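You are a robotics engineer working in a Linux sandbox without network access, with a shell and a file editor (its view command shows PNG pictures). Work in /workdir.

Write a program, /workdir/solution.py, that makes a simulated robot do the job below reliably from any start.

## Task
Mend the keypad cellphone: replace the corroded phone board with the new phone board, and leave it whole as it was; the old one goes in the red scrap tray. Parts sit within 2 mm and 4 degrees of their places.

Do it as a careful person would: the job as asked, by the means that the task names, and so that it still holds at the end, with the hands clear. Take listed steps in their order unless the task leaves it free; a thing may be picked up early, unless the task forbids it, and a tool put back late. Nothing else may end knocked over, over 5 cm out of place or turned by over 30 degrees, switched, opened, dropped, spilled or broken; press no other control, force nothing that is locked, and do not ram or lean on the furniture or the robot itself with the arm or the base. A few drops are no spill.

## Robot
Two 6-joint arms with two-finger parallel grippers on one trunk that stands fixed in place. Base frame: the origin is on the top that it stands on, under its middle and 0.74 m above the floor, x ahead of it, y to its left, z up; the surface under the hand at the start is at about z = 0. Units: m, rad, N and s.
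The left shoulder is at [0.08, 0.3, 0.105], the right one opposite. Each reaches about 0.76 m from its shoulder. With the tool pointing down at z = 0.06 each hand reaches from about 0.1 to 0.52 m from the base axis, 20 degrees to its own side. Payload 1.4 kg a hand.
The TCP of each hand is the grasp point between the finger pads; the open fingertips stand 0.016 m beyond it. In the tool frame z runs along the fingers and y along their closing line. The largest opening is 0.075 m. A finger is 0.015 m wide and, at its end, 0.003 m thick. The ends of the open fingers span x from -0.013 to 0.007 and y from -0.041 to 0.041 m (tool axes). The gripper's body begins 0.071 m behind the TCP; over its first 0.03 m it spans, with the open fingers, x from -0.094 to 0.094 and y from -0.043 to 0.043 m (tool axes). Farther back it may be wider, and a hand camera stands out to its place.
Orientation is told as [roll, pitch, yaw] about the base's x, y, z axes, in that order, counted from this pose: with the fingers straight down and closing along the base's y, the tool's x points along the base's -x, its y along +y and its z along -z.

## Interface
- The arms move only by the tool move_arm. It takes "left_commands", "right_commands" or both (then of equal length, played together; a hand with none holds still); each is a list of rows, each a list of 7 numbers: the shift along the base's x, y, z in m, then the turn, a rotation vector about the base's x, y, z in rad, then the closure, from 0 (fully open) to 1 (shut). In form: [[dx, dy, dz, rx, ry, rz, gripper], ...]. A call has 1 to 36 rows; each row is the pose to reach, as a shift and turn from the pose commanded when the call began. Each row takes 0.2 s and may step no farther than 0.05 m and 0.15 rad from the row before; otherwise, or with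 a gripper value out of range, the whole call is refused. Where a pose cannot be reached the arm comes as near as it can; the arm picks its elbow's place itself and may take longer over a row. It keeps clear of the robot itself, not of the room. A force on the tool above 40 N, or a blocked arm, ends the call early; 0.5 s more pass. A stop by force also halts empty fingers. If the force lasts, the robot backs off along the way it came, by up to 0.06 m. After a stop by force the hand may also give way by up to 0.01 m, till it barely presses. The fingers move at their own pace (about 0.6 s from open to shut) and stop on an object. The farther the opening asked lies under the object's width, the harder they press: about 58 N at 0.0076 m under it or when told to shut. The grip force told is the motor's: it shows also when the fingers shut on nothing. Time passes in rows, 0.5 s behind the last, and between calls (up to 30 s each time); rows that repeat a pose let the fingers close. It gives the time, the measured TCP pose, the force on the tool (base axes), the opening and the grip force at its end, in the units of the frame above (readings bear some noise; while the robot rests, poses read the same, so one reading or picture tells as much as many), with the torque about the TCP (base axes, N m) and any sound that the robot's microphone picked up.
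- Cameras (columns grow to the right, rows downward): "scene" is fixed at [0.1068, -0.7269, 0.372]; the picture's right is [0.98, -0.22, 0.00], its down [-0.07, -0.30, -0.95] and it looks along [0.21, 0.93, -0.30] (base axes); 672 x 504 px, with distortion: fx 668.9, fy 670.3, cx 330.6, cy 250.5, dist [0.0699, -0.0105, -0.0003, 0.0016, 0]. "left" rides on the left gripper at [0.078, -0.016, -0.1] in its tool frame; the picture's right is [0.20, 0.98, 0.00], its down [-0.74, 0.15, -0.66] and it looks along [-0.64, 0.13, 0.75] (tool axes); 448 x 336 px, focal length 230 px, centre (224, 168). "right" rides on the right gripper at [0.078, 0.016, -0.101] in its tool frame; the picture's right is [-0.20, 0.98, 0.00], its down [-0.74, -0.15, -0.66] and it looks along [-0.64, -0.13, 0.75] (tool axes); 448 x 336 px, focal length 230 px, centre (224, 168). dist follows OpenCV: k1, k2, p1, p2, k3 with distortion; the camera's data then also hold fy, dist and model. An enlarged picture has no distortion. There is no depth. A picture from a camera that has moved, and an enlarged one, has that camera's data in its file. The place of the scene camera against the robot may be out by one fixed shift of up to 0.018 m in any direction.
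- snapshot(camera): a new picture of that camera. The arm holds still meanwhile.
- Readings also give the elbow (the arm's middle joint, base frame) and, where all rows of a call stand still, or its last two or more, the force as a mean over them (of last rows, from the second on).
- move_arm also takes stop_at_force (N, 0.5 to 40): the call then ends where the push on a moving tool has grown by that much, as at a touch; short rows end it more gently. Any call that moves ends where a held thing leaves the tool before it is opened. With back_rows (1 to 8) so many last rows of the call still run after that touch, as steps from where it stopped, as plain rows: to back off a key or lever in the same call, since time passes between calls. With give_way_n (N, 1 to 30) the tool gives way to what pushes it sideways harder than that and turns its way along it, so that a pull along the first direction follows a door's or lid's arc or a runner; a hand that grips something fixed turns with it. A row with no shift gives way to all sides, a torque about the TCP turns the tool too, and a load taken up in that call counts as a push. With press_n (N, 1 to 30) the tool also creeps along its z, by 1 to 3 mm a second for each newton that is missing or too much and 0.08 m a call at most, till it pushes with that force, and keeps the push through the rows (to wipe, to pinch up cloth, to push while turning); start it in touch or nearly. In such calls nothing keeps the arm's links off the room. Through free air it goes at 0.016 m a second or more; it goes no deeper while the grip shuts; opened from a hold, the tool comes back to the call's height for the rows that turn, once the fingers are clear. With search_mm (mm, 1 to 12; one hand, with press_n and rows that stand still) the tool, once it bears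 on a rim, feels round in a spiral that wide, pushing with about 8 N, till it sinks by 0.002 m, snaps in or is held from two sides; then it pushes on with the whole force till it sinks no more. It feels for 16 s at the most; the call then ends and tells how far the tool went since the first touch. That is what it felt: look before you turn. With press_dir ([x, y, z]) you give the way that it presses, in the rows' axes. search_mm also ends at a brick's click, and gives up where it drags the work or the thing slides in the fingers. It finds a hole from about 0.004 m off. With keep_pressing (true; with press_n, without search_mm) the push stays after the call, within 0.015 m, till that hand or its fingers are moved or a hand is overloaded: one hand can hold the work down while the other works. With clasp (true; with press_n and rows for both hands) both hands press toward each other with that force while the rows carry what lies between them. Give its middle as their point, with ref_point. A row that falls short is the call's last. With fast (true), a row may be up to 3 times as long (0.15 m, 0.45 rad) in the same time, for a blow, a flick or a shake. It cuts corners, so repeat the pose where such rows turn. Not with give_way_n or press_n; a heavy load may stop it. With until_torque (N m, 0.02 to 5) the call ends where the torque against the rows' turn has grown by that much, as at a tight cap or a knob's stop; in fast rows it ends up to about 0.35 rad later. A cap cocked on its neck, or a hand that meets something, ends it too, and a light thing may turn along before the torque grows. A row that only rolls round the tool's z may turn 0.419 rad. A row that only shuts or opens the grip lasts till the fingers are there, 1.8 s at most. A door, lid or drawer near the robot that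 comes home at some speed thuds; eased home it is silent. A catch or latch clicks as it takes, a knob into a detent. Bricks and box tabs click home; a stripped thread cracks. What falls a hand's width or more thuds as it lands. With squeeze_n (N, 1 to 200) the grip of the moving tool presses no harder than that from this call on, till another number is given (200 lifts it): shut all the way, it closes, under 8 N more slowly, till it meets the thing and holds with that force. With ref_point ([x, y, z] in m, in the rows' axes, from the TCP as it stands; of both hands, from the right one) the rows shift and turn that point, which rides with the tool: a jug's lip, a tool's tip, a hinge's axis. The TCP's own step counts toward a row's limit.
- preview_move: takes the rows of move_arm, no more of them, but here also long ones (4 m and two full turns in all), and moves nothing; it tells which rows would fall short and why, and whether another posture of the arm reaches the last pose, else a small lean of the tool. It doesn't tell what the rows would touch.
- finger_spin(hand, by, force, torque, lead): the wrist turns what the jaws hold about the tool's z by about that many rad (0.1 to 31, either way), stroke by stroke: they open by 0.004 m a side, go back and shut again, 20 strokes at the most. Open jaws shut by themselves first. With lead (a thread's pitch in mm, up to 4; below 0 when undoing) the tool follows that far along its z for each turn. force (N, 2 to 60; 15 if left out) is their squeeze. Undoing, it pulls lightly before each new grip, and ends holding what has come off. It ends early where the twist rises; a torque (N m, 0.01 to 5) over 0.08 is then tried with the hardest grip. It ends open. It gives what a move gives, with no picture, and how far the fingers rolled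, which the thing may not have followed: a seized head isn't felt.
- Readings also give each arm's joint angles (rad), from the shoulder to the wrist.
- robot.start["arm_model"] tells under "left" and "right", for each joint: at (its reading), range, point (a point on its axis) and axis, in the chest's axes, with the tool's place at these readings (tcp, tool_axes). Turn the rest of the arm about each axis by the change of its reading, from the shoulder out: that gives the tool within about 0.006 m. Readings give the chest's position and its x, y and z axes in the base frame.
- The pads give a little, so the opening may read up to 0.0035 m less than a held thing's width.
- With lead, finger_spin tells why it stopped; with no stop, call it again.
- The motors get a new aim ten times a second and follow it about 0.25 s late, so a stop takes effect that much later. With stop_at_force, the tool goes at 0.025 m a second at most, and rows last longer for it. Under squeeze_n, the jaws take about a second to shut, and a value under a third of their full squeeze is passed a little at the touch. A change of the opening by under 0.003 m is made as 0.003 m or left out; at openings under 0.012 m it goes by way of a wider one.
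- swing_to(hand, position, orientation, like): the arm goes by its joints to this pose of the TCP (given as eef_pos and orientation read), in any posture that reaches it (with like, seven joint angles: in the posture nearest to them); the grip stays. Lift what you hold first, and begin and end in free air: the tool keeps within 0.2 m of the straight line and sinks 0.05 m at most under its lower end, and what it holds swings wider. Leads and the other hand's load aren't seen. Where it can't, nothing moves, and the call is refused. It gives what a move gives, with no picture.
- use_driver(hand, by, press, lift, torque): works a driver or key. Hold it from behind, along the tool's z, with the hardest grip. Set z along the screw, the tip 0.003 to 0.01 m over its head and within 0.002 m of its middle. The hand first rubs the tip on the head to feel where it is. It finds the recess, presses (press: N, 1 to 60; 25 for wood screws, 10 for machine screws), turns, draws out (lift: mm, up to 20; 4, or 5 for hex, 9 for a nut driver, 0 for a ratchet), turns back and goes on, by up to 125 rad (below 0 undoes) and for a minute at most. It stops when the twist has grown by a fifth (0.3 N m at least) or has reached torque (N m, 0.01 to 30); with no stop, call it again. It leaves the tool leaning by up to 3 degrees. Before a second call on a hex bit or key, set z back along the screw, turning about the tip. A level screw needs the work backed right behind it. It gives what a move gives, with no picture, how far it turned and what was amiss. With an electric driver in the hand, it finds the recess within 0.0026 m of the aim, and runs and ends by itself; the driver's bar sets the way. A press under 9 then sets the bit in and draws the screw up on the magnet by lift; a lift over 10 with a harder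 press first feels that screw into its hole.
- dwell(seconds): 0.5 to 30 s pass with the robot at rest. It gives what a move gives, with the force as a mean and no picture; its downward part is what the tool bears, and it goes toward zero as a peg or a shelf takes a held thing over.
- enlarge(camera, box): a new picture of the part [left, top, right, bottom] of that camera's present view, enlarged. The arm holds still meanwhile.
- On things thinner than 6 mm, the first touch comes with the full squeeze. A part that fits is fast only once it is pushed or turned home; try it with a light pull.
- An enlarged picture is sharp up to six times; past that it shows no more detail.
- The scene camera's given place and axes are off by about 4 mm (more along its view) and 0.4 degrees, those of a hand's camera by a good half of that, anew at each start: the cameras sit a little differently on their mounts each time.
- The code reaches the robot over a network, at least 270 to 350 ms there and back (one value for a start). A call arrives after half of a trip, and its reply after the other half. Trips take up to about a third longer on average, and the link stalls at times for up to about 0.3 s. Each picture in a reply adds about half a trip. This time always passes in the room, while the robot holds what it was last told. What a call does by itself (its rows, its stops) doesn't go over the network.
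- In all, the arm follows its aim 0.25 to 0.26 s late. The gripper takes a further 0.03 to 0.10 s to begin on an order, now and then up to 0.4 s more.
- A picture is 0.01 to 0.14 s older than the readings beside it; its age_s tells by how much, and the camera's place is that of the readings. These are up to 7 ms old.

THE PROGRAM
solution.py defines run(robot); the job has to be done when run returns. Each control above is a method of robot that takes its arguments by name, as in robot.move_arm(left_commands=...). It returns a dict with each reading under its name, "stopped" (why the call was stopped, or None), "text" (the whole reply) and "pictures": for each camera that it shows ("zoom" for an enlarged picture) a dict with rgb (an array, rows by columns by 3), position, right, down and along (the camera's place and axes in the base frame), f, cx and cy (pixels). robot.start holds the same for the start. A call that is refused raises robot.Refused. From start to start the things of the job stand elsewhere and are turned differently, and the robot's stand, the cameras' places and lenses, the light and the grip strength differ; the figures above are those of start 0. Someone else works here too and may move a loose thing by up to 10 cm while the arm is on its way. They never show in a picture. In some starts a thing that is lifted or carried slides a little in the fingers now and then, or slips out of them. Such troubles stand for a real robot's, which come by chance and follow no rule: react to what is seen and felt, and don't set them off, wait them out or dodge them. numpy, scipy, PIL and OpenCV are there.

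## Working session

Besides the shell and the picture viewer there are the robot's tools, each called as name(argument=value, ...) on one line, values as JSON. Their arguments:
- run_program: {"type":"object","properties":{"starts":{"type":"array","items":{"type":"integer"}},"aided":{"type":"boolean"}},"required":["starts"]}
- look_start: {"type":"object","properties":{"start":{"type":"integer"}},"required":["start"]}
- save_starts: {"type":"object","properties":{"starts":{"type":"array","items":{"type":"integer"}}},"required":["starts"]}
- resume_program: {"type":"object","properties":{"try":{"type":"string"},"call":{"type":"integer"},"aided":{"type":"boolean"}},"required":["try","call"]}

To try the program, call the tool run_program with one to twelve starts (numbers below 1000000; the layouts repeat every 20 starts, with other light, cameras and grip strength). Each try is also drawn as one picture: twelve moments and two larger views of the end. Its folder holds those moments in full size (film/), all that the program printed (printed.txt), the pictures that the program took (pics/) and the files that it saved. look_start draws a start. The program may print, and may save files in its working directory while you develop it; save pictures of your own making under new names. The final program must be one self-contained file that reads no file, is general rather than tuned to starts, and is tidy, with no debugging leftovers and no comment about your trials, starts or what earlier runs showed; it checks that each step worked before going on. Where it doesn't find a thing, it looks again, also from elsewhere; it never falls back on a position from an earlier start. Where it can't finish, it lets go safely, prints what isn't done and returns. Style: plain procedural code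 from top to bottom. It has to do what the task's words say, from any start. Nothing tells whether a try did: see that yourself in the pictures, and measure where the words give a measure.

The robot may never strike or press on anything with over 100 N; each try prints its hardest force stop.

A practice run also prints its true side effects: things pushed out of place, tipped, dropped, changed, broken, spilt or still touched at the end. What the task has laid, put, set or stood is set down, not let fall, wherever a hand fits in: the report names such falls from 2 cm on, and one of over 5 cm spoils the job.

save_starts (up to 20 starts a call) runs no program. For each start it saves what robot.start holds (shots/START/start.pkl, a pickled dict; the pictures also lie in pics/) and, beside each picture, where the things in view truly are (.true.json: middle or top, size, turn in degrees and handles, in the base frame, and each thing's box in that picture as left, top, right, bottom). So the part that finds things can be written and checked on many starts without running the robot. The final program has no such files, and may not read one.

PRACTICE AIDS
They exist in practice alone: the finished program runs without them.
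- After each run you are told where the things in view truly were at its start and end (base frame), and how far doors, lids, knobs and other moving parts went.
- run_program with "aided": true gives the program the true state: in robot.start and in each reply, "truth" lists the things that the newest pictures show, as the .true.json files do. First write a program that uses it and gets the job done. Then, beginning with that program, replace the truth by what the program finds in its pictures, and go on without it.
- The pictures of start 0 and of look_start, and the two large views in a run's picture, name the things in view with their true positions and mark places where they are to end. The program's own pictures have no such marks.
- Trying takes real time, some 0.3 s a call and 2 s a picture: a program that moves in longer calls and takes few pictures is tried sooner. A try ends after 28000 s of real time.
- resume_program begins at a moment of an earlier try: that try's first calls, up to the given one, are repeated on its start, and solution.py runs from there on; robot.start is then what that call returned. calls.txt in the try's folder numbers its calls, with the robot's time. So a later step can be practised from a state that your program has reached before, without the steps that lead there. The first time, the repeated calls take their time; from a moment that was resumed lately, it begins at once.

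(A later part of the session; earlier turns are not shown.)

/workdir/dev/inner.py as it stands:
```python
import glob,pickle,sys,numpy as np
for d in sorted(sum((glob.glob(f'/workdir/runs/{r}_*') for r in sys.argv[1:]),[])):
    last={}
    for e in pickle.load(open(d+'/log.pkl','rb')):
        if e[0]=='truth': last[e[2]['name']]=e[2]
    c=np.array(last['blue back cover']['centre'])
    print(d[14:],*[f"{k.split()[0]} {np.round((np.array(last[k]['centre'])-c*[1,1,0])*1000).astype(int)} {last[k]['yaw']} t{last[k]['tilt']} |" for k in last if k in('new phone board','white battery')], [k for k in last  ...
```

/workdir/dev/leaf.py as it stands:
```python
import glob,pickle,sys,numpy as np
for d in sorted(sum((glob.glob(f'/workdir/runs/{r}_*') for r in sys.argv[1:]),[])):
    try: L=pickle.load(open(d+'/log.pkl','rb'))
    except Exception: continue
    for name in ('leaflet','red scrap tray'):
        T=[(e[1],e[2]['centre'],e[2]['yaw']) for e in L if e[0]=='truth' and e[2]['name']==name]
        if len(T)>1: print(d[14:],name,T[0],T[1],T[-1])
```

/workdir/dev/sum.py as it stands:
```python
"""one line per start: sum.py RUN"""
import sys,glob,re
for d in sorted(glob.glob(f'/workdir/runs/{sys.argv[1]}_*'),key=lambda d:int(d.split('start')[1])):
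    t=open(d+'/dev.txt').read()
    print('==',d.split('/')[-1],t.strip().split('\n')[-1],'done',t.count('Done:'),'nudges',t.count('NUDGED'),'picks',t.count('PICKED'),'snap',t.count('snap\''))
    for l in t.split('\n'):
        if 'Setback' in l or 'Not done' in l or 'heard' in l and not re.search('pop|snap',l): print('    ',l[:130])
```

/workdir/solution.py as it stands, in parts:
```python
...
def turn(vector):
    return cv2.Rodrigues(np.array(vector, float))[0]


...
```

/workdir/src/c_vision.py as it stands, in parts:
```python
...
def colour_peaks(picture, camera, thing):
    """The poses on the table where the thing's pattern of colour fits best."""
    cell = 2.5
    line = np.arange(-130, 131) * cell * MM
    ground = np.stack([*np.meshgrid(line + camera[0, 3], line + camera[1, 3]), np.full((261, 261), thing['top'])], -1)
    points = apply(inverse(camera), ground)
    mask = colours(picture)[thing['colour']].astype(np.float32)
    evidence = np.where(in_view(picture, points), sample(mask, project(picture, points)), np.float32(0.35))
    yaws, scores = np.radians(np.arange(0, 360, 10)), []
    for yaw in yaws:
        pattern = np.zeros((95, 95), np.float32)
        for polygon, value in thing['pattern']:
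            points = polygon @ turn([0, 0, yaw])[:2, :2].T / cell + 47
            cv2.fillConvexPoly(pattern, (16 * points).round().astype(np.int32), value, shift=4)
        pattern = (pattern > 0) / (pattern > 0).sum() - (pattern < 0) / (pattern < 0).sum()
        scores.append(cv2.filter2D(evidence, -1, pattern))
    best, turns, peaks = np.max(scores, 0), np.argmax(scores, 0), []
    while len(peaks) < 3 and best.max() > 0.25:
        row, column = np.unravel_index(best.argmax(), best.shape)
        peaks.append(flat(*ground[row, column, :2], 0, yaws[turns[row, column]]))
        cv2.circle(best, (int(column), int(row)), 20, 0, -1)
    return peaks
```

```bash
cd /workdir; cat src/f_handling.py
```

```text
# ---------------------------------------------------------------- handling the parts

CARRY = 0.055                                             # height of a carried part's underside
CELL, SIDE = 0.005, 0.7                                   # the map of the table: cell size and how far it runs in y


def free_room(job):
    """For each cell of the table ahead, by x and y, the distance to whatever is not bare table."""
    x, y = np.meshgrid(np.arange(0, 0.65, CELL), np.arange(-SIDE, SIDE, CELL), indexing='ij')
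    ground, free, seen = np.stack([x, y, 0 * x], -1), np.zeros(x.shape, bool), np.zeros(x.shape, bool)
    for picture in job['views']:
        camera = camera_of(picture)
        points = apply(inverse(camera), ground)
        shown = in_view(picture, points) & (np.linalg.norm(points, axis=2) < 1.7 * camera[2, 3])
        free |= shown & (sample(colours(picture)['bare'].astype(np.float32), project(picture, points)) > 0.5)
        seen |= shown
    unseen = cv2.morphologyEx((~seen).astype(np.uint8), cv2.MORPH_OPEN, np.ones((7, 7)))
    free = cv2.morphologyEx((free | ~seen & (unseen == 0)).astype(np.uint8), cv2.MORPH_CLOSE, np.ones((2, 2)))
    for thing in [job['phone'], job['tray'], *job['parts']]:
        if thing['pose'] is not None:
            cells = (corners(thing, thing['pose'])[:, 1::-1] + [SIDE, 0]) / CELL
            cv2.fillConvexPoly(free, cv2.convexHull(cells.round().astype(np.int32)), 0)
    return cv2.distanceTransform(np.pad(free, 1), cv2.DIST_L2, 5)[1:-1, 1:-1] * CELL


def free_spot(job, arm, takers):
    """A roomy place where the held part can be laid and taken up again by one of the takers (arm and hold).

    Places near the phone are liked best, on the taker's side and not behind the phone.
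    """
    length, width, _ = arm['part']['size']
    grid = np.meshgrid(np.arange(0.12, 0.5, 0.02), np.arange(-0.5, 0.55, 0.02), np.radians(np.arange(-180, 180, 30)))
    x, y, yaw = (values.reshape(-1, 1) for values in grid)
    along = np.linspace(width - length, length - width, 5)
    cells = np.stack([y + SIDE + along * np.sin(yaw), x + along * np.cos(yaw)], -1) / CELL
    room = sample(free_room(job), cells).min(1, keepdims=True) - width
    phone, side = job['phone']['pose'], np.sign(takers[0][0]['points'][0, 1])
    cost = np.hypot(x - phone[0, 3], y - phone[1, 3]) - 0.7 * side * y + 10 * np.maximum(x - phone[0, 3], 0)
    cost -= 8 * np.minimum(room, 0.055) + 0.02 * np.cos(yaw - yaw_of(phone))
    for k in np.argsort(cost[:, 0]):
        place = flat(x[k, 0], y[k, 0], 0, yaw[k, 0])
        if room[k, 0] > 0.025 and any(reachable(taker, place @ hold, 0.05) for taker, hold in takers):
            if reachable(arm, place @ inverse(arm['grip']), 0.05):
                return place
    raise Setback(f"there is no free place for the {arm['part']['name']}")


def tray_spot(job, arm, hold):
    """A place on the tray's floor where the arm can lay the board that it has in this hold, or None."""
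    floor = flattened(job['tray']['pose'], 0.004)
    yaws = (0, np.pi) if (floor @ hold)[:3, 0] @ tool_pose(arm)[:3, 0] > 0 else (np.pi, 0)
    for x, y, yaw in itertools.product((0, -0.012, 0.012), (0, -0.008, 0.008), yaws):
        place = floor @ flat(x, y, 0, yaw)
        if reachable(arm, place @ hold, 0.03):
            return place
    return None


def hover(job, arm, part, hold):
    """Bring the empty hand to where its camera has the whole part in view, and look at it."""
    call_up(job, arm)
    arm['closure'] = closure_for(part['width'] + 0.014)
    pose = pose_of(job, part)
    if over(job['phone'], pose):
        arm['skew'] = arm.get('phone_skew', arm['skew']).copy()
    cross(job, arm, flattened(pose, 0) @ at_height(hold, CLEAR) @ flat(0.02, 0))
    look(job, arm, part, closely=False)


def close_on(job, arm, part, hold, pose):
    """Centre the open fingers on the part at this pose, and shut them."""
    part['misses'] += 1
    settle(arm, pose @ hold, 0.0007, 12)
    if (np.abs(offset(tool_pose(arm), pose @ hold)[:3]) > [0.005, 0.003, 0.0025]).any():
        raise Setback(f"the fingers do not get round the {part['name']}")
    arm['closure'] = 1.0
    play(arm, [arm['aim']] * 7, squeeze_n=part['squeeze'])
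    if abs(arm['opening'] - part['width'] + 0.001) > 0.003:
        part.update(pose=pose, seated=False)
        raise Setback(f"the {part['name']} is not gripped well")
    x, _, z, _, pitch, _ = offset(pose_of(job, part), tool_pose(arm) @ inverse(hold))
    grip = inverse(hold) @ twist([x, 0, z, 0, pitch, 0])
    arm.update(part=part, hold=hold, grip=grip, first_grip=grip)
    part.update(seated=False, pose=None, misses=0)


def let_go(job, arm):
    """Open the fingers and note where the part should now lie."""
    part, arm['part'] = arm['part'], None
    pose = tool_pose(arm) @ arm['grip']
    part['pose'] = flattened(pose, ground_under(job, part, pose))
    arm['closure'] = closure_for(part['width'] + 0.014)
    play(arm, [arm['joints']] * 5)


def pick(job, arm, part, hold):
    """Grip the part, pull it loose and raise it to carrying height."""
    before = pose_of(job, part)
    hover(job, arm, part, hold)
    change = offset(pose_of(job, part), before)
    if np.linalg.norm(change[:2]) > 0.04 or abs(change[5]) > 0.4:
        raise Setback(f"the {part['name']} lies elsewhere")
    for height, step in ((0.02, 0.012), (0.002, 0.005)):
        travel(arm, pose_of(job, part) @ raised(hold, height), step=step)
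        settle(arm, pose_of(job, part) @ raised(hold, height - 0.001), 0.0012, 6)
        look(job, arm, part, closely=True)
    close_on(job, arm, part, hold, pose_of(job, part))
    start, joints = tool_pose(arm), arm['joints']
    for height in np.arange(0.006, 0.11, 0.007):
        posture = solve(arm, as_read(arm, raised(start, height)))
        play(arm, [posture + lead_for(posture - joints)])
        if tool_pose(arm)[2, 3] > start[2, 3] + 0.016:
            break
    else:
        raise Setback(f"the {part['name']} does not come loose")
    lift(arm, CARRY + hold[2, 3])


def lay(job, arm, place):
    """Carry the held part to a place, set it down and check that it lies there."""
    part = arm['part']
    lift(arm, CARRY + arm['hold'][2, 3])
    cross(job, arm, at_height(place, CARRY) @ inverse(arm['grip']))
    look_in_hand(arm)
    travel(arm, raised(place, 0.012) @ inverse(arm['grip']), step=0.008)
    settle(arm, raised(place, 0.012) @ inverse(arm['grip']), 0.0015, 3)
    travel(arm, raised(place, -0.007) @ inverse(arm['grip']), step=0.004)
    let_go(job, arm)
    hover(job, arm, part, arm['hold'])


def sits_well(arm):
    """Whether the held part is still near enough to where it was gripped."""
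    x, _, z, _, pitch, _ = offset(arm['hold'] @ arm['grip'], np.eye(4))
    return abs(x) < 0.012 and -0.005 < z < 0.0025 and abs(pitch) < 0.09


def drag(job, part):
    """Slide a part towards the middle of the nearer arm's reach, with the shut fingertips on its top."""
    arm = min(job['arms'], key=lambda arm: span(arm, part['pose']))
    way = np.sign(0.3 - span(arm, part['pose']))
    spoke = flat(*part['pose'][:2, 3], 0, bearing(arm, part['pose']))
    tool = frame(turn([0, 0.5 * way, 0])) @ flat(0, 0, 0.016, -np.sign(arm['points'][0, 1]) * np.pi / 2) @ frame(DOWN)
    if not reachable(arm, spoke @ tool, 0.0):
        return
    call_up(job, arm)
    arm['closure'] = 1.0
    cross(job, arm, raised(spoke, CLEAR) @ tool)
    travel(arm, raised(spoke, part['size'][2] + 0.008) @ tool, step=0.012)
    settle(arm, raised(spoke, part['size'][2] + 0.004) @ tool, 0.0015, 4)
    path = [spoke @ flat(way * max(distance, 0), 0, -0.006) @ tool for distance in np.arange(-0.03, 0.095, 0.01)]
    play(arm, [solve(arm, as_read(arm, pose)) for pose in path])


def among(takers, arm, hold):
    return any(arm is taker and hold is grip for taker, grip in takers)


def choose_hold(job, part, takers):
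    """An arm and a hold for a loose part: a taker if one can reach it, but not one that has missed it twice."""
    arms = sorted(job['arms'], key=lambda arm: arm is not takers[0][0])
    choices = takers + [(arm, hold) for arm in arms for hold in part['holds'] if not among(takers, arm, hold)]
    able = []
    for arm, hold in choices:
        if len(able) <= part['misses'] // 2 and reachable(arm, part['pose'] @ hold):
            call_up(job, arm)
            if unhindered(arm, part['pose'] @ hold):
                able.append((arm, hold))
    if not able:
        drag(job, part)
        raise lost(part, 'lay out of reach')
    return able[-1]


def take(job, part, takers):
    """Get the part into one of the takers, laying it down and gripping it anew where need be."""
    for _ in range(3):
        arm = next((arm for arm in job['arms'] if arm['part'] is part), None)
        if part['seated']:
            arm = job['hand']
            pick(job, arm, part, part['holds'][0])
        elif arm is None:
            find(job, part)
            arm, hold = choose_hold(job, part, takers)
            pick(job, arm, part, hold)
        if sits_well(arm) and among(takers, arm, arm['hold']):
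            return arm
        lay(job, arm, free_spot(job, arm, takers))
    raise Setback(f"the {part['name']} cannot be gripped the right way")


def put_down(job):
    """Leave whatever is in a hand on the table."""
    for arm in job['arms']:
        if arm['part']:
            lay(job, arm, free_spot(job, arm, [(arm, arm['hold'])]))


def lay_aside(job, part):
    """Take a part off the phone and lay it on the table, ready to be taken up again."""
    takers = [(job['hand'], part['holds'][0])]
    arm = take(job, part, takers)
    lay(job, arm, free_spot(job, arm, takers))
    if over(job['phone'], part['pose']) or part['pose'][2, 3] > 0.008:
        raise Setback(f"the {part['name']} does not lie on the table")


def lies_in_tray(job, arm, part):
    """Whether the part that the arm has just looked at lies within the tray's walls."""
    look(job, arm, job['tray'], closely=False)
    inside = apply(inverse(flattened(job['tray']['pose'], 0)), corners(part, part['pose']))
    return (np.abs(inside).max(0) < job['tray']['size'] + 0.003).all()


def scrap(job, part):
    """Take a part off the phone and set it into the tray, by way of the table if only the other arm gets there."""
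    tray = job['tray']
    if tray['pose'] is None:
        put_down(job)
        find(job, tray)
    arms = sorted(job['arms'], key=lambda arm: arm is not job['hand'])
    takers = [(arm, hold) for arm in arms for hold in part['holds'][:2] if tray_spot(job, arm, hold) is not None]
    if not takers:
        raise lost(tray, 'stands out of reach')
    if part['misses'] >= 3 and part['pose'] is not None and over(tray, part['pose']):
        hover(job, takers[0][0], part, takers[0][1])
        if lies_in_tray(job, takers[0][0], part):
            return
    arm = take(job, part, takers)
    place = tray_spot(job, arm, arm['hold'])
    if place is not None:
        cross(job, arm, at_height(place, CARRY) @ inverse(arm['grip']))
        picture = look_in_hand(arm, apply(tray['pose'], np.c_[box(0.15, 0.12), np.zeros(4)]))
        fit = spot(job, picture, tray, flattened(tray['pose'], 0))
        if not fit:
            raise lost(tray, 'is not where it was')
        tray['pose'] = camera_of(picture) @ fit['pose']
        place = tray_spot(job, arm, arm['hold'])
    if place is None:
        raise Setback('the scrap tray stands elsewhere')
    lay(job, arm, place)
    if not lies_in_tray(job, arm, part):
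        raise Setback(f"the {part['name']} does not lie in the tray")


def lower_in(job, arm, part):
    """Line the held part up over its seat by sight, and lower it."""
    seat = job['phone']['pose'] @ part['seat']
    lift(arm, CARRY + arm['hold'][2, 3])
    cross(job, arm, at_height(seat, CARRY) @ inverse(arm['grip']))
    seat = locate_seat(job, look_in_hand(arm, phone_outline(job)), part, [0.008, 0.008, 0.004, 0.008, 0.008, 0.03])
    travel(arm, raised(seat, part['rim'] + 0.008) @ inverse(arm['grip']), step=0.008)
    for height in (0.008, 0.003, 0.0015, 0.0015, 0.0015, 0.0015):
        goal = raised(seat, part['rim'] + height) @ inverse(arm['grip'])
        settle(arm, goal, 0.001 if height > 0.004 else 0.0004, about=arm['grip'][:3, 3])
        seat = locate_seat(job, look_in_hand(arm, phone_outline(job)), part, LEVEL)
        if not sits_well(arm):
            raise Setback(f"the {part['name']} has slid in the fingers")
        x, y, _, _, _, yaw = offset(tool_pose(arm) @ arm['grip'], seat)
        if height < 0.002 and max(abs(x), abs(y) + abs(yaw) * part['size'][0]) < 0.0007:
            break
    held = frame((tool_pose(arm) @ arm['grip'])[:3, :3], seat[:3, 3])
    for share in (0.6, 0.0):
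        goal = raised(held, share * part['rim']) @ inverse(arm['grip'])
        settle(arm, goal, 0.0005, 4, arm['grip'][:3, 3], learn=False)


def nudge(job, arm, part, error):
    """Grip a part that is caught on the rim of its seat and shift it to where it drops in."""
    x, _, z, _, pitch, _ = error
    length, hold = part['size'][0], part['holds'][0]
    caught = abs(pitch) * 2 * length > 0.5 * part['rim']
    beyond = np.sign(pitch) * max(0.0004, 0.002 + x * np.sign(pitch)) * caught
    close_on(job, arm, part, hold, flattened(part['pose'], part['pose'][2, 3]))
    goal = job['phone']['pose'] @ part['seat'] @ twist([beyond, 0, z, 0, pitch, 0]) @ inverse(arm['grip'])
    settle(arm, goal, 0.0004, 6, arm['grip'][:3, 3], learn=False)


def fit_in(job, part):
    """Put a part into the phone and check that it sits there."""
    arm = take(job, part, [(job['hand'], part['holds'][0])])
    arm['skew'] = arm['phone_skew'].copy()
    lower_in(job, arm, part)
    length, width, _ = part['size']
    for nudges in range(4):
        let_go(job, arm)
        error = x, y, z, roll, pitch, yaw = seating_error(job, arm, part)
        aside, askew = max(abs(x), abs(y) + abs(yaw) * length), abs(roll) * width + abs(pitch) * length
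        if aside < 0.002 and askew < 0.0009 and abs(z) < part['proud']:
            part.update(seated=True, pose=None)
            return
        if nudges == 3 or aside > 0.006:
            raise Setback(f"the {part['name']} does not sit right")
        nudge(job, arm, part, error)


def close_phone(job, cover):
    """Put the cover on and press on it with the shut fingertips till it snaps home."""
    arm = job['hand']
    fit_in(job, cover)
    hover(job, arm, cover, cover['holds'][0])
    for x in (0.005, -0.03, 0.04):
        touch = pose_of(job, cover) @ flat(x, 0, 0.03) @ frame(DOWN)
        arm['closure'] = 1.0
        travel(arm, raised(touch, 0.012), step=0.012)
        settle(arm, raised(touch, 0.008), 0.001, 4)
        for depth in np.arange(0.004, 0.1, 0.007):
            play(arm, [solve(arm, as_read(arm, raised(touch, -depth)))] * 2)
            snapped = arm['snapped']
            if snapped or arm['force'][2] > 33:
                break
        travel(arm, raised(touch, 0.015), step=0.012)
        if snapped:
            return
    raise Setback('the cover does not snap home')


def recover(job):
    """After a setback: note a dropped part, open empty fingers, get both hands up and find the phone again."""
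    for arm in job['arms']:
        if arm['part'] and arm['opening'] < arm['part']['width'] - 0.01:
            let_go(job, arm)
        elif not arm['part'] and arm['closure'] == 1.0 and arm['opening'] > 0.01:
            arm['closure'] = closure_for(arm['opening'] + 0.012)
            play(arm, [arm['joints']] * 5)
        lift(arm, CARRY + arm['hold'][2, 3] if arm['part'] else CLEAR)
        restart(arm)
    if job['hand']:
        find(job, job['phone'])


# ---------------------------------------------------------------- the job

def survey(job, phone):
    """Find the phone, the new board and the tray, and choose the hand that works on the phone."""
    board = job['new']
    wanted = [phone, board, job['tray']]
    for arm in job['arms']:
        for angle in (-58, -37, -16, 5, 26, 47):
            if angle < 10 or board['pose'] is None or arm['points'][0, 1] * board['pose'][1, 3] > 0:
                scan(job, arm, side_pose(arm, angle, -90), wanted)
    for thing in wanted:
        find(job, thing)
    grip = flattened(phone['pose'], 0) @ board['seat'] @ board['holds'][0]
    able = [arm for arm in job['arms'] if reachable(arm, grip)]
    if not able:
        raise lost(phone, 'lies out of reach')
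    job['hand'] = min(able, key=lambda arm: span(arm, grip))
    job['front'] = phone['pose'][0, 3] + 0.06


def withdraw(job, _):
    """Empty both hands and park them at the sides."""
    recover(job)
    put_down(job)
    call_up(job, None)


def attempt(job, step, thing):
    """Run a step till it works; returns whether it did."""
    for count in range(10):
        try:
            if count:
                recover(job)
            step(job, thing)
            return True
        except (Setback, job['robot'].Refused) as why:
            print(f'Setback: {why}.')
    return False


def run(robot):
    job = make_things()
    job.update(robot=robot, arms=[make_arm(robot, name) for name in ('left', 'right')], views=[], hand=None,
               front=np.inf, parts=[job[name] for name in ('old', 'new', 'battery', 'cover')])
    for arm in job['arms']:
        restart(arm)
    steps = [('find the things', survey, 'phone'),
             ('take the cover off', lay_aside, 'cover'),
             ('take the battery out', lay_aside, 'battery'),
             ('put the corroded board in the scrap tray', scrap, 'old'),
             ('put the new board in', fit_in, 'new'),
             ('put the battery in', fit_in, 'battery'),
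             ('snap the cover on', close_phone, 'cover')]
    while steps and attempt(job, steps[0][1], job[steps[0][2]]):
        print('Done:', steps.pop(0)[0])
    attempt(job, withdraw, None)
    if steps:
        print('Not done:', '; '.join(step[0] for step in steps))
```

```bash
cd /workdir; tail -c 200 src/b_things.py | cat -A | tail -3; head -3 src/c_vision.py | cat -A; printf '\n\n' >> src/b_things.py
python - <<'E'
import re
p='/workdir/src/c_vision.py'
s=open(p).read()
s=s.replace("""            points = polygon @ turn([0, 0, yaw])[:2, :2].T / cell + 47
            cv2.fillConvexPoly(pattern, (16 * points).round().astype(np.int32), value, shift=4)""","""            cells = polygon @ turn([0, 0, yaw])[:2, :2].T / cell + 47
            cv2.fillConvexPoly(pattern, (16 * cells).round().astype(np.int32), value, shift=4)""")
open(p,'w').write(s)
E
sh dev/build.sh; grep -n -B3 '^# ------' solution.py | cat -A | cut -c1-90; cat dev/tail.py | head -120
```

```text
er, seated=True),$
                old=dict(board, name='corroded board', mark=(bay, 'tinted', 0.35, 1), seated=True),$
                new=dict(board, name='new board', mark=(bay, 'tinted', 0, 0.12)))$
# ---------------------------------------------------------------- measuring things in a picture$
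$
def prepared(picture):$
1357 ../solution.py
21-    """A step did not work out."""$
22-$
23-$
24:# ---------------------------------------------------------------- poses$
--$
75-    return gap(inverse(place) @ pose, np.eye(4))$
76-$
77-$
78:# ---------------------------------------------------------------- drawings of the thin
--$
237-                new=dict(board, name='new board', mark=(bay, 'tinted', 0, 0.12)))$
238-$
239-$
240:# ---------------------------------------------------------------- measuring things in
--$
408-    return peaks$
409-$
410-$
411:# ---------------------------------------------------------------- the arms$
--$
663-    return tool_pose(picture['arm'], picture['read']) @ picture['arm']['mount']$
664-$
665-$
666:# ---------------------------------------------------------------- finding things$
--$
867-    return offset(part['pose'], locate_seat(job, screened(picture, corners(part, fit['
868-$
869-$
870:# ---------------------------------------------------------------- handling the parts$
--$
1198-        find(job, job['phone'])$
1199-$
1200-$
1201:# ---------------------------------------------------------------- the job$


# ================================================================ DEV TAIL
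import pickle, sys, time, traceback
np.set_printoptions(precision=1, suppress=True, linewidth=220)
_LOG = []; _S = dict(calls=0, t=0, pic=0, last=None, quiet=0)
def _mm(v): return np.round(np.asarray(v) * 1000, 1)
_print = print
def _p(*a):
    with open('dev.txt', 'a') as f: _print(f"[{_S['calls']} {_S['t']:.0f}s]", *a, file=f)
def print(*a):
    _p('>>>', *a)
    if not a[0].startswith('Done'): _print(_S['calls'], *[str(x)[:110] for x in a])
class _Robot:
    def __init__(s, r): s.r = r; s.start = r.start; s.Refused = r.Refused
    def __getattr__(s, n):
        def call(**kw):
            _S['calls'] += 1; r = getattr(s.r, n)(**kw); _S['t'] = r.get('t', _S['t'])
            extra = [l for l in r['text'].split('\n') if l and not l.startswith(('t:', 'left_', 'right_', 'chest', 'left joints', 'right joints', 'stops so far', 'stopped'))]
            if n == 'preview_move': _p('  preview', r['text'][:150])
            if n == 'move_arm' and (extra or r['stopped']): _p('!!', r['stopped'], extra)
            if r.get('truth') and n in ('snapshot', 'enlarge'):
                t = r['truth']; t = t['things'] if isinstance(t, dict) else t
                for x in t:
                    if 'centre' in x:
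                        key = (x['centre'], x['yaw'], x['tilt']); old = _S.get(x['name'])
                        if old != key: _LOG.append(('truth', _S['calls'], x))
                        _S[x['name']] = key
            return r
        return call
def _draw(p, m, T, im=None):
    k = 2
    if im is None:
        im = cv2.resize(p['rgb'][:, :, ::-1], None, fx=k, fy=k, interpolation=cv2.INTER_CUBIC); im = np.clip(255 * (im / 255.) ** (1 / 1.4), 0, 255).astype(np.uint8)
    e = visible_edges(p, m, T)
    if len(e) > 1:
        u, n = edge_pixels(p, e, T); pos, st = edge_candidates(p, u, n, e[:, 6], 2); good = ((np.abs(pos) < 1) & (st > .05)).any(1)
        for q, g in zip((u + .5) * k - .5, good): cv2.circle(im, tuple((q * 16).astype(int)), 14, (0, 255, 0) if g else (0, 0, 255), -1, cv2.LINE_AA, 4)
    return im
def _wrap(name, after):
    f = globals()[name]
    def g(*a, **k):
        r = f(*a, **k); after(r, *a, **k); return r
    globals()[name] = g
def _picture(r, arm, *a, **k):
    r['n'] = _S['calls']; _S['im'] = None
    _LOG.append(('pic', r['n'], arm['name'], dict(f=r['f'], cx=r['cx'], cy=r['cy'], read=r['read'], mount=arm['mount'], opening=arm['opening'], skew=arm['skew'].copy(), grip=arm.get('grip'), part=arm['part'] and arm['part']['name'], png=cv2.imencode('.png', r['rgb'])[1])))
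_wrap('take_picture', _picture)
def _match(r, p, m, T, spread, say=True):
    if 'n' not in p or _S['quiet']: return
    _LOG.append(('fit', p['n'], len(m['edges']), T, list(spread), r))
    _S['im'] = _draw(p, m, r['pose'], _S['im']); cv2.imwrite(f"fit_{p['n']:03d}.jpg", _S['im'])
    if say: _p(f"    fit{len(m['edges'])} share {r['share']:.2f} n {r['count']} score {r['score']:.0f} d", _mm(offset(r['pose'], T)))
_wrap('match', _match)
_spot = spot
def spot(job, p, thing, e=None):
    _S['quiet'] = 1; r = _spot(job, p, thing, e); _S['quiet'] = 0
    if r: _match(r, p, model_of(job, thing), r['pose'], ROUGH, False)
    elif e is not None: _p('    no spot', thing['name']); cv2.imwrite(f"fit_{p['n']:03d}.jpg", p['rgb'][:, :, ::-1])
    if r: W = camera_of(p) @ r['pose']; _p(f"    spot {thing['name']} share {r['share']:.2f} score {r['score']:.0f} at", _mm(W[:3, 3]), round(np.degrees(yaw_of(W))), 'tilt', round(np.arccos(min(1, W[2, 2])), 3))
    return r
_wrap('look', lambda r, job, arm, thing, closely: _p('  look', arm['name'], thing['name'], _mm(pose_of(job, thing)[:3, 3]), round(np.degrees(yaw_of(pose_of(job, thing))), 1), 'skew', _mm(arm['skew'][[0, 1, 3]])))
_wrap('look_in_hand', lambda r, arm, *a: _p('  in hand', _mm(offset(arm['hold'] @ arm['grip'], np.eye(4))), 'w', arm['opening']))
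_wrap('locate_seat', lambda r, job, p, part, s: p['arm']['part'] and _p('  error', _mm(offset(tool_pose(p['arm']) @ p['arm']['grip'], r)), 'F', p['arm']['force']))
_out = cross
def cross(job, arm, goal, step=0.03):
    n = _S['calls']; a = tool_pose(arm); _S['tr'] = 0; _out(job, arm, goal, step)
    if _S['tr'] > 1: _p('  DETOUR', arm['name'], arm['part'] and arm['part']['name'], _mm(a[:2, 3]), _mm(goal[:2, 3]))
_wrap('travel', lambda r, *a, **k: _S.update(tr=_S.get('tr', 0) + 1))
_wrap('nudge', lambda r, job, arm, part, e: _p('NUDGED'))
_cor = shows_mark
def shows_mark(picture, seen, pts, colour, least, most):
    points = apply(seen, pts); v = in_view(picture, points)
    _LOG.append(('stain', picture.get('n'), sample(colours(picture)[colour].astype(np.float32), project(picture, points)[None])[0][v].sum() / max(1, v.sum()), v.sum(), colour, least)); return _cor(picture, seen, pts, colour, least, most)
_wrap('pick', lambda r, job, arm, part, hold: _p('PICKED', arm['name'], part['name'], 'hold', [h is hold for h in part['holds']].index(True), _mm(offset(hold @ arm['grip'], np.eye(4))), arm['opening']))
_wrap('free_spot', lambda r, job, arm, t: _p('  free spot', _mm(r[:2, 3]), round(np.degrees(yaw_of(r)))))
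_wrap('seating_error', lambda r, job, arm, part: _p('SEATING', part['name'], _mm(r)))
_let_go = let_go
def let_go(job, arm):
    P = tool_pose(arm) @ arm['grip']
    _p('  let go', arm['part']['name'], _mm(offset(P, job['phone']['pose'] @ arm['part']['seat'])) if over(job['phone'], P) else _mm(P[:3, 3]), 'F', arm['force']); _let_go(job, arm)
_settle = settle
def settle(arm, goal, tolerance=0.0005, tries=10, about=np.zeros(3), learn=True):
    e = lambda: _mm(apply(tool_pose(arm), about) - apply(goal, about))
    _S['trace'] = [e()]; _S['e'] = e
    try: _settle(arm, goal, tolerance, tries, about, learn)
    finally: _S['e'] = None
    _p('      settle', ' '.join('%.1f' % np.linalg.norm(v) for v in _S['trace']), _S['trace'][-1], _mm(gap(goal, tool_pose(arm))[3:]))
_play = play
def play(arm, postures, **k):
    a = arm['joints']; _play(arm, postures, **k)
    _LOG.append(('play', _S['calls'], arm['name'], a, np.array(postures), arm['joints'], arm['force'], tool_pose(arm), bool(_S.get('e'))))
    if _S.get('e'): _S['trace'].append(_S['e']()); _LOG.append(('kick', _S['calls'], arm['name'], a, postures[0], postures[-1], arm['joints'], arm['kicks'].copy()))
    if np.linalg.norm(arm['force']) > 13: _p('    force', arm['force'], 'at', _mm(tool_pose(arm)[:3, 3]), 'lead', _mm(gap(arm['command'], arm['read'])))
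_run = run
def run(robot):
    t = time.time()
    try: _run(_Robot(robot))
    finally: pickle.dump(_LOG, open('log.pkl', 'wb')); _p('cpu', round(time.process_time()), 'real', round(time.time() - t))
```

run_program(starts=[78,79,80,81,82,83,84,85,86,87,88,89], aided=true)

```text
start 78: the program ran to its end; ended at 548 s after 306 calls; force stops 0; side effects: none; picture: runs/037_start78/film.png
truly, at the start (base frame, m): new phone board middle [0.304, 0.243, 0.007], turned 60.0 degrees; blue back cover middle [0.375, 0.08, 0.028], turned -90.0 degrees; scrap top [0.375, -0.116, 0.004], turned -96.0 degrees; red scrap tray middle [0.375, -0.116, 0.013], turned -96.0 degrees; leaflet middle [0.581, 0.064, 0.133], turned -87.0 degrees
truly, at the end (base frame, m): blue back cover middle [0.375, 0.08, 0.028], turned -90.0 degrees; corroded phone board middle [0.374, -0.11, 0.011], turned -96.0 degrees; scrap top [0.375, -0.116, 0.004], turned -96.0 degrees

start 79: the program ran to its end; ended at 563 s after 316 calls; force stops 0; side effects: none; picture: runs/037_start79/film.png
truly, at the start (base frame, m): new phone board middle [0.28, 0.469, 0.007], turned -173.0 degrees; blue back cover middle [0.375, 0.18, 0.028], turned -90.0 degrees; scrap top [0.302, -0.098, 0.004], turned -57.0 degrees; leaflet middle [0.576, 0.218, 0.133], turned -85.0 degrees; red scrap tray middle [0.302, -0.098, 0.013], turned -57.0 degrees
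truly, at the end (base frame, m): blue back cover middle [0.375, 0.18, 0.028], turned -90.0 degrees; corroded phone board middle [0.303, -0.1, 0.011], turned -56.0 degrees; scrap top [0.302, -0.098, 0.004], turned -57.0 degrees
120 Setback: the new board is not where it was.

start 80: the program ran to its end; ended at 535 s after 303 calls; force stops 0; side effects: none; picture: runs/037_start80/film.png
truly, at the start (base frame, m): new phone board middle [0.285, 0.206, 0.007], turned 59.0 degrees; blue back cover middle [0.375, 0.03, 0.028], turned -90.0 degrees; red scrap tray middle [0.264, -0.092, 0.013], turned -95.0 degrees; leaflet middle [0.612, 0.045, 0.133], turned -87.0 degrees
truly, at the end (base frame, m): blue back cover middle [0.375, 0.03, 0.028], turned -90.0 degrees; corroded phone board middle [0.265, -0.094, 0.011], turned -94.0 degrees

start 81: the program ran to its end; ended at 486 s after 277 calls; force stops 0; side effects: none; picture: runs/037_start81/film.png
truly, at the start (base frame, m): new phone board middle [0.245, 0.451, 0.007], turned 40.0 degrees; blue back cover middle [0.375, 0.23, 0.028], turned -90.0 degrees; scrap top [0.324, 0.042, 0.004], turned -101.0 degrees; leaflet middle [0.607, 0.268, 0.133], turned -93.0 degrees; red scrap tray middle [0.324, 0.042, 0.013], turned -101.0 degrees
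truly, at the end (base frame, m): blue back cover middle [0.375, 0.23, 0.028], turned -90.0 degrees; corroded phone board middle [0.325, 0.042, 0.011], turned -101.0 degrees; scrap top [0.324, 0.042, 0.004], turned -101.0 degrees

start 82: the program ran to its end; ended at 611 s after 337 calls; force stops 0; side effects: none; picture: runs/037_start82/film.png
truly, at the start (base frame, m): new phone board middle [0.318, 0.179, 0.007], turned -8.0 degrees; blue back cover middle [0.375, -0.02, 0.028], turned -90.0 degrees; scrap top [0.388, -0.221, 0.004], turned -99.0 degrees; red scrap tray middle [0.388, -0.221, 0.013], turned -99.0 degrees; leaflet middle [0.608, -0.164, 0.133], turned -93.0 degrees
truly, at the end (base frame, m): blue back cover middle [0.375, -0.02, 0.028], turned -90.0 degrees; corroded phone board middle [0.385, -0.223, 0.011], turned -99.0 degrees; scrap top [0.388, -0.221, 0.004], turned -99.0 degrees; red scrap tray middle [0.388, -0.221, 0.013], turned -99.0 degrees
141 Setback: the new board is not where it was.

start 83: the program ran to its end; ended at 538 s after 285 calls; force stops 0; side effects: none; picture: runs/037_start83/film.png
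truly, at the start (base frame, m): new phone board middle [0.352, 0.289, 0.007], turned -114.0 degrees; blue back cover middle [0.375, 0.08, 0.028], turned -90.0 degrees; scrap top [0.254, -0.14, 0.004], turned -95.0 degrees; red scrap tray middle [0.254, -0.14, 0.013], turned -95.0 degrees; leaflet middle [0.585, 0.026, 0.133], turned -87.0 degrees
truly, at the end (base frame, m): blue back cover middle [0.375, 0.08, 0.028], turned -90.0 degrees; corroded phone board middle [0.254, -0.142, 0.011], turned -95.0 degrees; scrap top [0.254, -0.14, 0.004], turned -95.0 degrees; red scrap tray middle [0.254, -0.14, 0.013], turned -95.0 degrees

start 84: the program ran to its end; ended at 615 s after 346 calls; force stops 0; side effects: none; picture: runs/037_start84/film.png
truly, at the start (base frame, m): new phone board middle [0.458, 0.208, 0.007], turned -72.0 degrees; blue back cover middle [0.375, 0.08, 0.028], turned -90.0 degrees; scrap top [0.281, -0.175, 0.004], turned -65.0 degrees; red scrap tray middle [0.281, -0.175, 0.013], turned -65.0 degrees; leaflet middle [0.624, 0.06, 0.133], turned -90.0 degrees
truly, at the end (base frame, m): blue back cover middle [0.375, 0.08, 0.028], turned -90.0 degrees; corroded phone board middle [0.278, -0.179, 0.011], turned -65.0 degrees; red scrap tray middle [0.281, -0.175, 0.013], turned -65.0 degrees
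142 Setback: the corroded board does not lie in the tray.

start 85: the program ran to its end; ended at 505 s after 271 calls; force stops 0; side effects: none; picture: runs/037_start85/film.png
truly, at the start (base frame, m): new phone board middle [0.219, 0.069, 0.007], turned -112.0 degrees; blue back cover middle [0.375, 0.08, 0.028], turned -90.0 degrees; scrap top [0.344, -0.132, 0.004], turned -67.0 degrees; red scrap tray middle [0.344, -0.132, 0.013], turned -67.0 degrees; leaflet middle [0.58, 0.052, 0.133], turned -86.0 degrees
truly, at the end (base frame, m): blue back cover middle [0.375, 0.08, 0.028], turned -90.0 degrees; corroded phone board middle [0.345, -0.136, 0.011], turned -67.0 degrees; scrap top [0.344, -0.132, 0.004], turned -67.0 degrees

start 86: the program ran to its end; ended at 682 s after 373 calls; force stops 0; side effects: none; picture: runs/037_start86/film.png
truly, at the start (base frame, m): new phone board middle [0.338, 0.173, 0.007], turned -110.0 degrees; blue back cover middle [0.375, -0.02, 0.028], turned -90.0 degrees; scrap top [0.315, -0.221, 0.004], turned -93.0 degrees; red scrap tray middle [0.315, -0.221, 0.013], turned -93.0 degrees; leaflet middle [0.589, -0.021, 0.133], turned -81.0 degrees
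truly, at the end (base frame, m): blue back cover middle [0.375, -0.02, 0.028], turned -90.0 degrees; corroded phone board middle [0.316, -0.219, 0.011], turned -93.0 degrees; scrap top [0.315, -0.221, 0.004], turned -93.0 degrees; red scrap tray middle [0.315, -0.221, 0.013], turned -93.0 degrees
128 Setback: the corroded board is not where it was.

start 87: the program ran to its end; ended at 789 s after 408 calls; force stops 0; side effects: none; picture: runs/037_start87/film.png
truly, at the start (base frame, m): new phone board middle [0.164, 0.22, 0.007], turned 3.0 degrees; blue back cover middle [0.325, 0.18, 0.028], turned -90.0 degrees; scrap top [0.363, -0.11, 0.004], turned -70.0 degrees; red scrap tray middle [0.363, -0.11, 0.013], turned -70.0 degrees; leaflet middle [0.572, 0.105, 0.133], turned -90.0 degrees
truly, at the end (base frame, m): new phone board middle [0.325, 0.18, 0.025], turned -90.0 degrees; white battery middle [0.244, 0.168, 0.004], turned -88.0 degrees; corroded phone board middle [0.389, -0.132, 0.011], turned -73.0 degrees; scrap top [0.366, -0.114, 0.004], turned -71.0 degrees
94 Setback: the left arm was stopped (stopped in row 5 (left hand): the held thing left the tool; the commanded p
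118 Setback: the scrap tray stands elsewhere.
247 Setback: the battery is not where it was.
261 Setback: the battery lies elsewhere.
294 Setback: the fingers do not get round the battery.
303 Setback: the battery is not where it was.
321 Setback: the left arm does not follow.
338 Setback: the battery is not where it was.
355 Setback: the battery lies elsewhere.
364 Setback: the battery is not where it was.
385 Setback: the battery is not gripped well.
402 Setback: the battery is not where it was.
408 Not done: put the battery in; snap the cover on

start 88: the program ran to its end; ended at 667 s after 397 calls; force stops 0; side effects: none; picture: runs/037_start88/film.png
truly, at the start (base frame, m): new phone board middle [0.385, 0.203, 0.007], turned -13.0 degrees; blue back cover middle [0.325, 0.08, 0.028], turned -90.0 degrees; scrap top [0.334, -0.162, 0.004], turned -115.0 degrees; red scrap tray middle [0.334, -0.162, 0.013], turned -115.0 degrees; leaflet middle [0.562, 0.086, 0.133], turned -90.0 degrees
truly, at the end (base frame, m): blue back cover middle [0.325, 0.08, 0.028], turned -90.0 degrees; corroded phone board middle [0.334, -0.163, 0.011], turned -115.0 degrees; scrap top [0.334, -0.162, 0.004], turned -115.0 degrees; red scrap tray middle [0.334, -0.162, 0.013], turned -115.0 degrees
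71 Setback: the left arm was stopped (stopped in row 7 (left hand): the held thing left the tool; the commanded p
78 Setback: the battery lies elsewhere.
97 Setback: the left arm was stopped (stopped in row 5 (left hand): the held thing left the tool; the commanded p
104 Setback: the battery lies elsewhere.
275 Setback: the left arm was stopped (stopped in row 6 (left hand): the held thing left the tool; the commanded p

start 89: the program ran to its end; ended at 466 s after 252 calls; force stops 0; side effects: none; picture: runs/037_start89/film.png
truly, at the start (base frame, m): new phone board middle [0.151, 0.175, 0.007], turned -121.0 degrees; blue back cover middle [0.275, 0.08, 0.028], turned -90.0 degrees; scrap top [0.252, -0.135, 0.004], turned -110.0 degrees; red scrap tray middle [0.252, -0.135, 0.013], turned -110.0 degrees; leaflet middle [0.471, -0.026, 0.133], turned -88.0 degrees
truly, at the end (base frame, m): blue back cover middle [0.275, 0.08, 0.028], turned -90.0 degrees; corroded phone board middle [0.251, -0.136, 0.011], turned -110.0 degrees; scrap top [0.252, -0.135, 0.004], turned -110.0 degrees; red scrap tray middle [0.252, -0.135, 0.013], turned -110.0 degrees
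```

```bash
cd /workdir; python dev/sum.py 037 2>&1 | tail -40; python dev/inner.py 037 | tail -30; python dev/leaf.py 037 | tail -20
```

```text
== 037_start78 [306 547s] cpu 66 real 612 done 7 nudges 1 picks 7 snap 1
== 037_start79 [316 563s] cpu 71 real 627 done 7 nudges 0 picks 7 snap 1
     [120 246s] >>> Setback: the new board is not where it was.
== 037_start80 [303 535s] cpu 64 real 611 done 7 nudges 1 picks 6 snap 1
== 037_start81 [277 486s] cpu 61 real 558 done 7 nudges 0 picks 6 snap 1
== 037_start82 [337 611s] cpu 70 real 658 done 7 nudges 0 picks 7 snap 1
     [141 297s] >>> Setback: the new board is not where it was.
== 037_start83 [285 538s] cpu 70 real 598 done 7 nudges 0 picks 7 snap 1
== 037_start84 [346 615s] cpu 74 real 678 done 7 nudges 1 picks 8 snap 1
     [142 284s] >>> Setback: the corroded board does not lie in the tray.
== 037_start85 [271 505s] cpu 65 real 576 done 7 nudges 0 picks 7 snap 1
== 037_start86 [373 682s] cpu 72 real 747 done 7 nudges 1 picks 7 snap 1
     [128 271s] >>> Setback: the corroded board is not where it was.
== 037_start87 [408 789s] cpu 100 real 782 done 5 nudges 0 picks 7 snap 0
     [94 194s] >>> Setback: the left arm was stopped (stopped in row 5 (left hand): the held thing left the tool; the commanded pose is
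     [118 234s] >>> Setback: the scrap tray stands elsewhere.
     [247 471s] >>> Setback: the battery is not where it was.
     [261 506s] >>> Setback: the battery lies elsewhere.
     [294 560s] >>> Setback: the fingers do not get round the battery.
     [303 572s] >>> Setback: the battery is not where it was.
     [321 613s] >>> Setback: the left arm does not follow.
     [338 644s] >>> Setback: the battery is not where it was.
     [355 682s] >>> Setback: the battery lies elsewhere.
     [364 701s] >>> Setback: the battery is not where it was.
     [385 744s] >>> Setback: the battery is not gripped well.
     [402 776s] >>> Setback: the battery is not where it was.
     [408 789s] >>> Not done: put the battery in; snap the cover on
== 037_start88 [397 667s] cpu 76 real 717 done 7 nudges 0 picks 9 snap 1
     [71 158s] >>> Setback: the left arm was stopped (stopped in row 7 (left hand): the held thing left the tool; the commanded pose is
     [78 165s] >>> Setback: the battery lies elsewhere.
     [97 193s] >>> Setback: the left arm was stopped (stopped in row 5 (left hand): the held thing left the tool; the commanded pose is
     [104 201s] >>> Setback: the battery lies elsewhere.
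     [275 487s] >>> Setback: the left arm was stopped (stopped in row 6 (left hand): the held thing left the tool; the commanded pose i
== 037_start89 [252 466s] cpu 65 real 546 done 7 nudges 0 picks 6 snap 1
037_start78 new [ 0  1 25] -90.0 t0 | white [  0 -13  28] -90.0 t0 | []
037_start79 new [ 0  0 25] -90.0 t0 | white [  1 -14  28] -90.0 t0 | ['silver battery']
037_start80 new [ 0 -1 25] -90.0 t0 | white [ -1 -15  28] -90.0 t0 | []
037_start81 new [ 1  0 25] -90.0 t0 | white [  0 -14  28] -90.0 t0 | []
037_start82 new [ 0  0 25] -90.0 t0 | white [ -1 -14  28] -90.0 t0 | []
037_start83 new [ 0 -1 25] -90.0 t0 | white [  0 -15  28] -90.0 t0 | []
037_start84 new [ 0  1 25] -90.0 t0 | white [  0 -14  28] -90.0 t0 | []
037_start85 new [ 0 -1 25] -90.0 t0 | white [  1 -15  28] -90.0 t0 | []
037_start86 new [ 0  1 25] -90.0 t0 | white [ -1 -13  28] -90.0 t0 | []
037_start87 new [   8 -238   25] -90.0 t0 | white [ -73 -250    4] -88.0 t0 | ['silver battery']
037_start88 new [ 1  1 25] -90.0 t0 | white [  1 -14  28] -90.0 t0 | []
037_start89 new [ 0 -1 25] -90.0 t0 | white [  0 -15  28] -90.0 t0 | []
037_start87 red scrap tray (6, [0.363, -0.11, 0.013], -70.0) (330, [0.365, -0.113, 0.013], -71.0) (338, [0.366, -0.114, 0.013], -71.0)
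```

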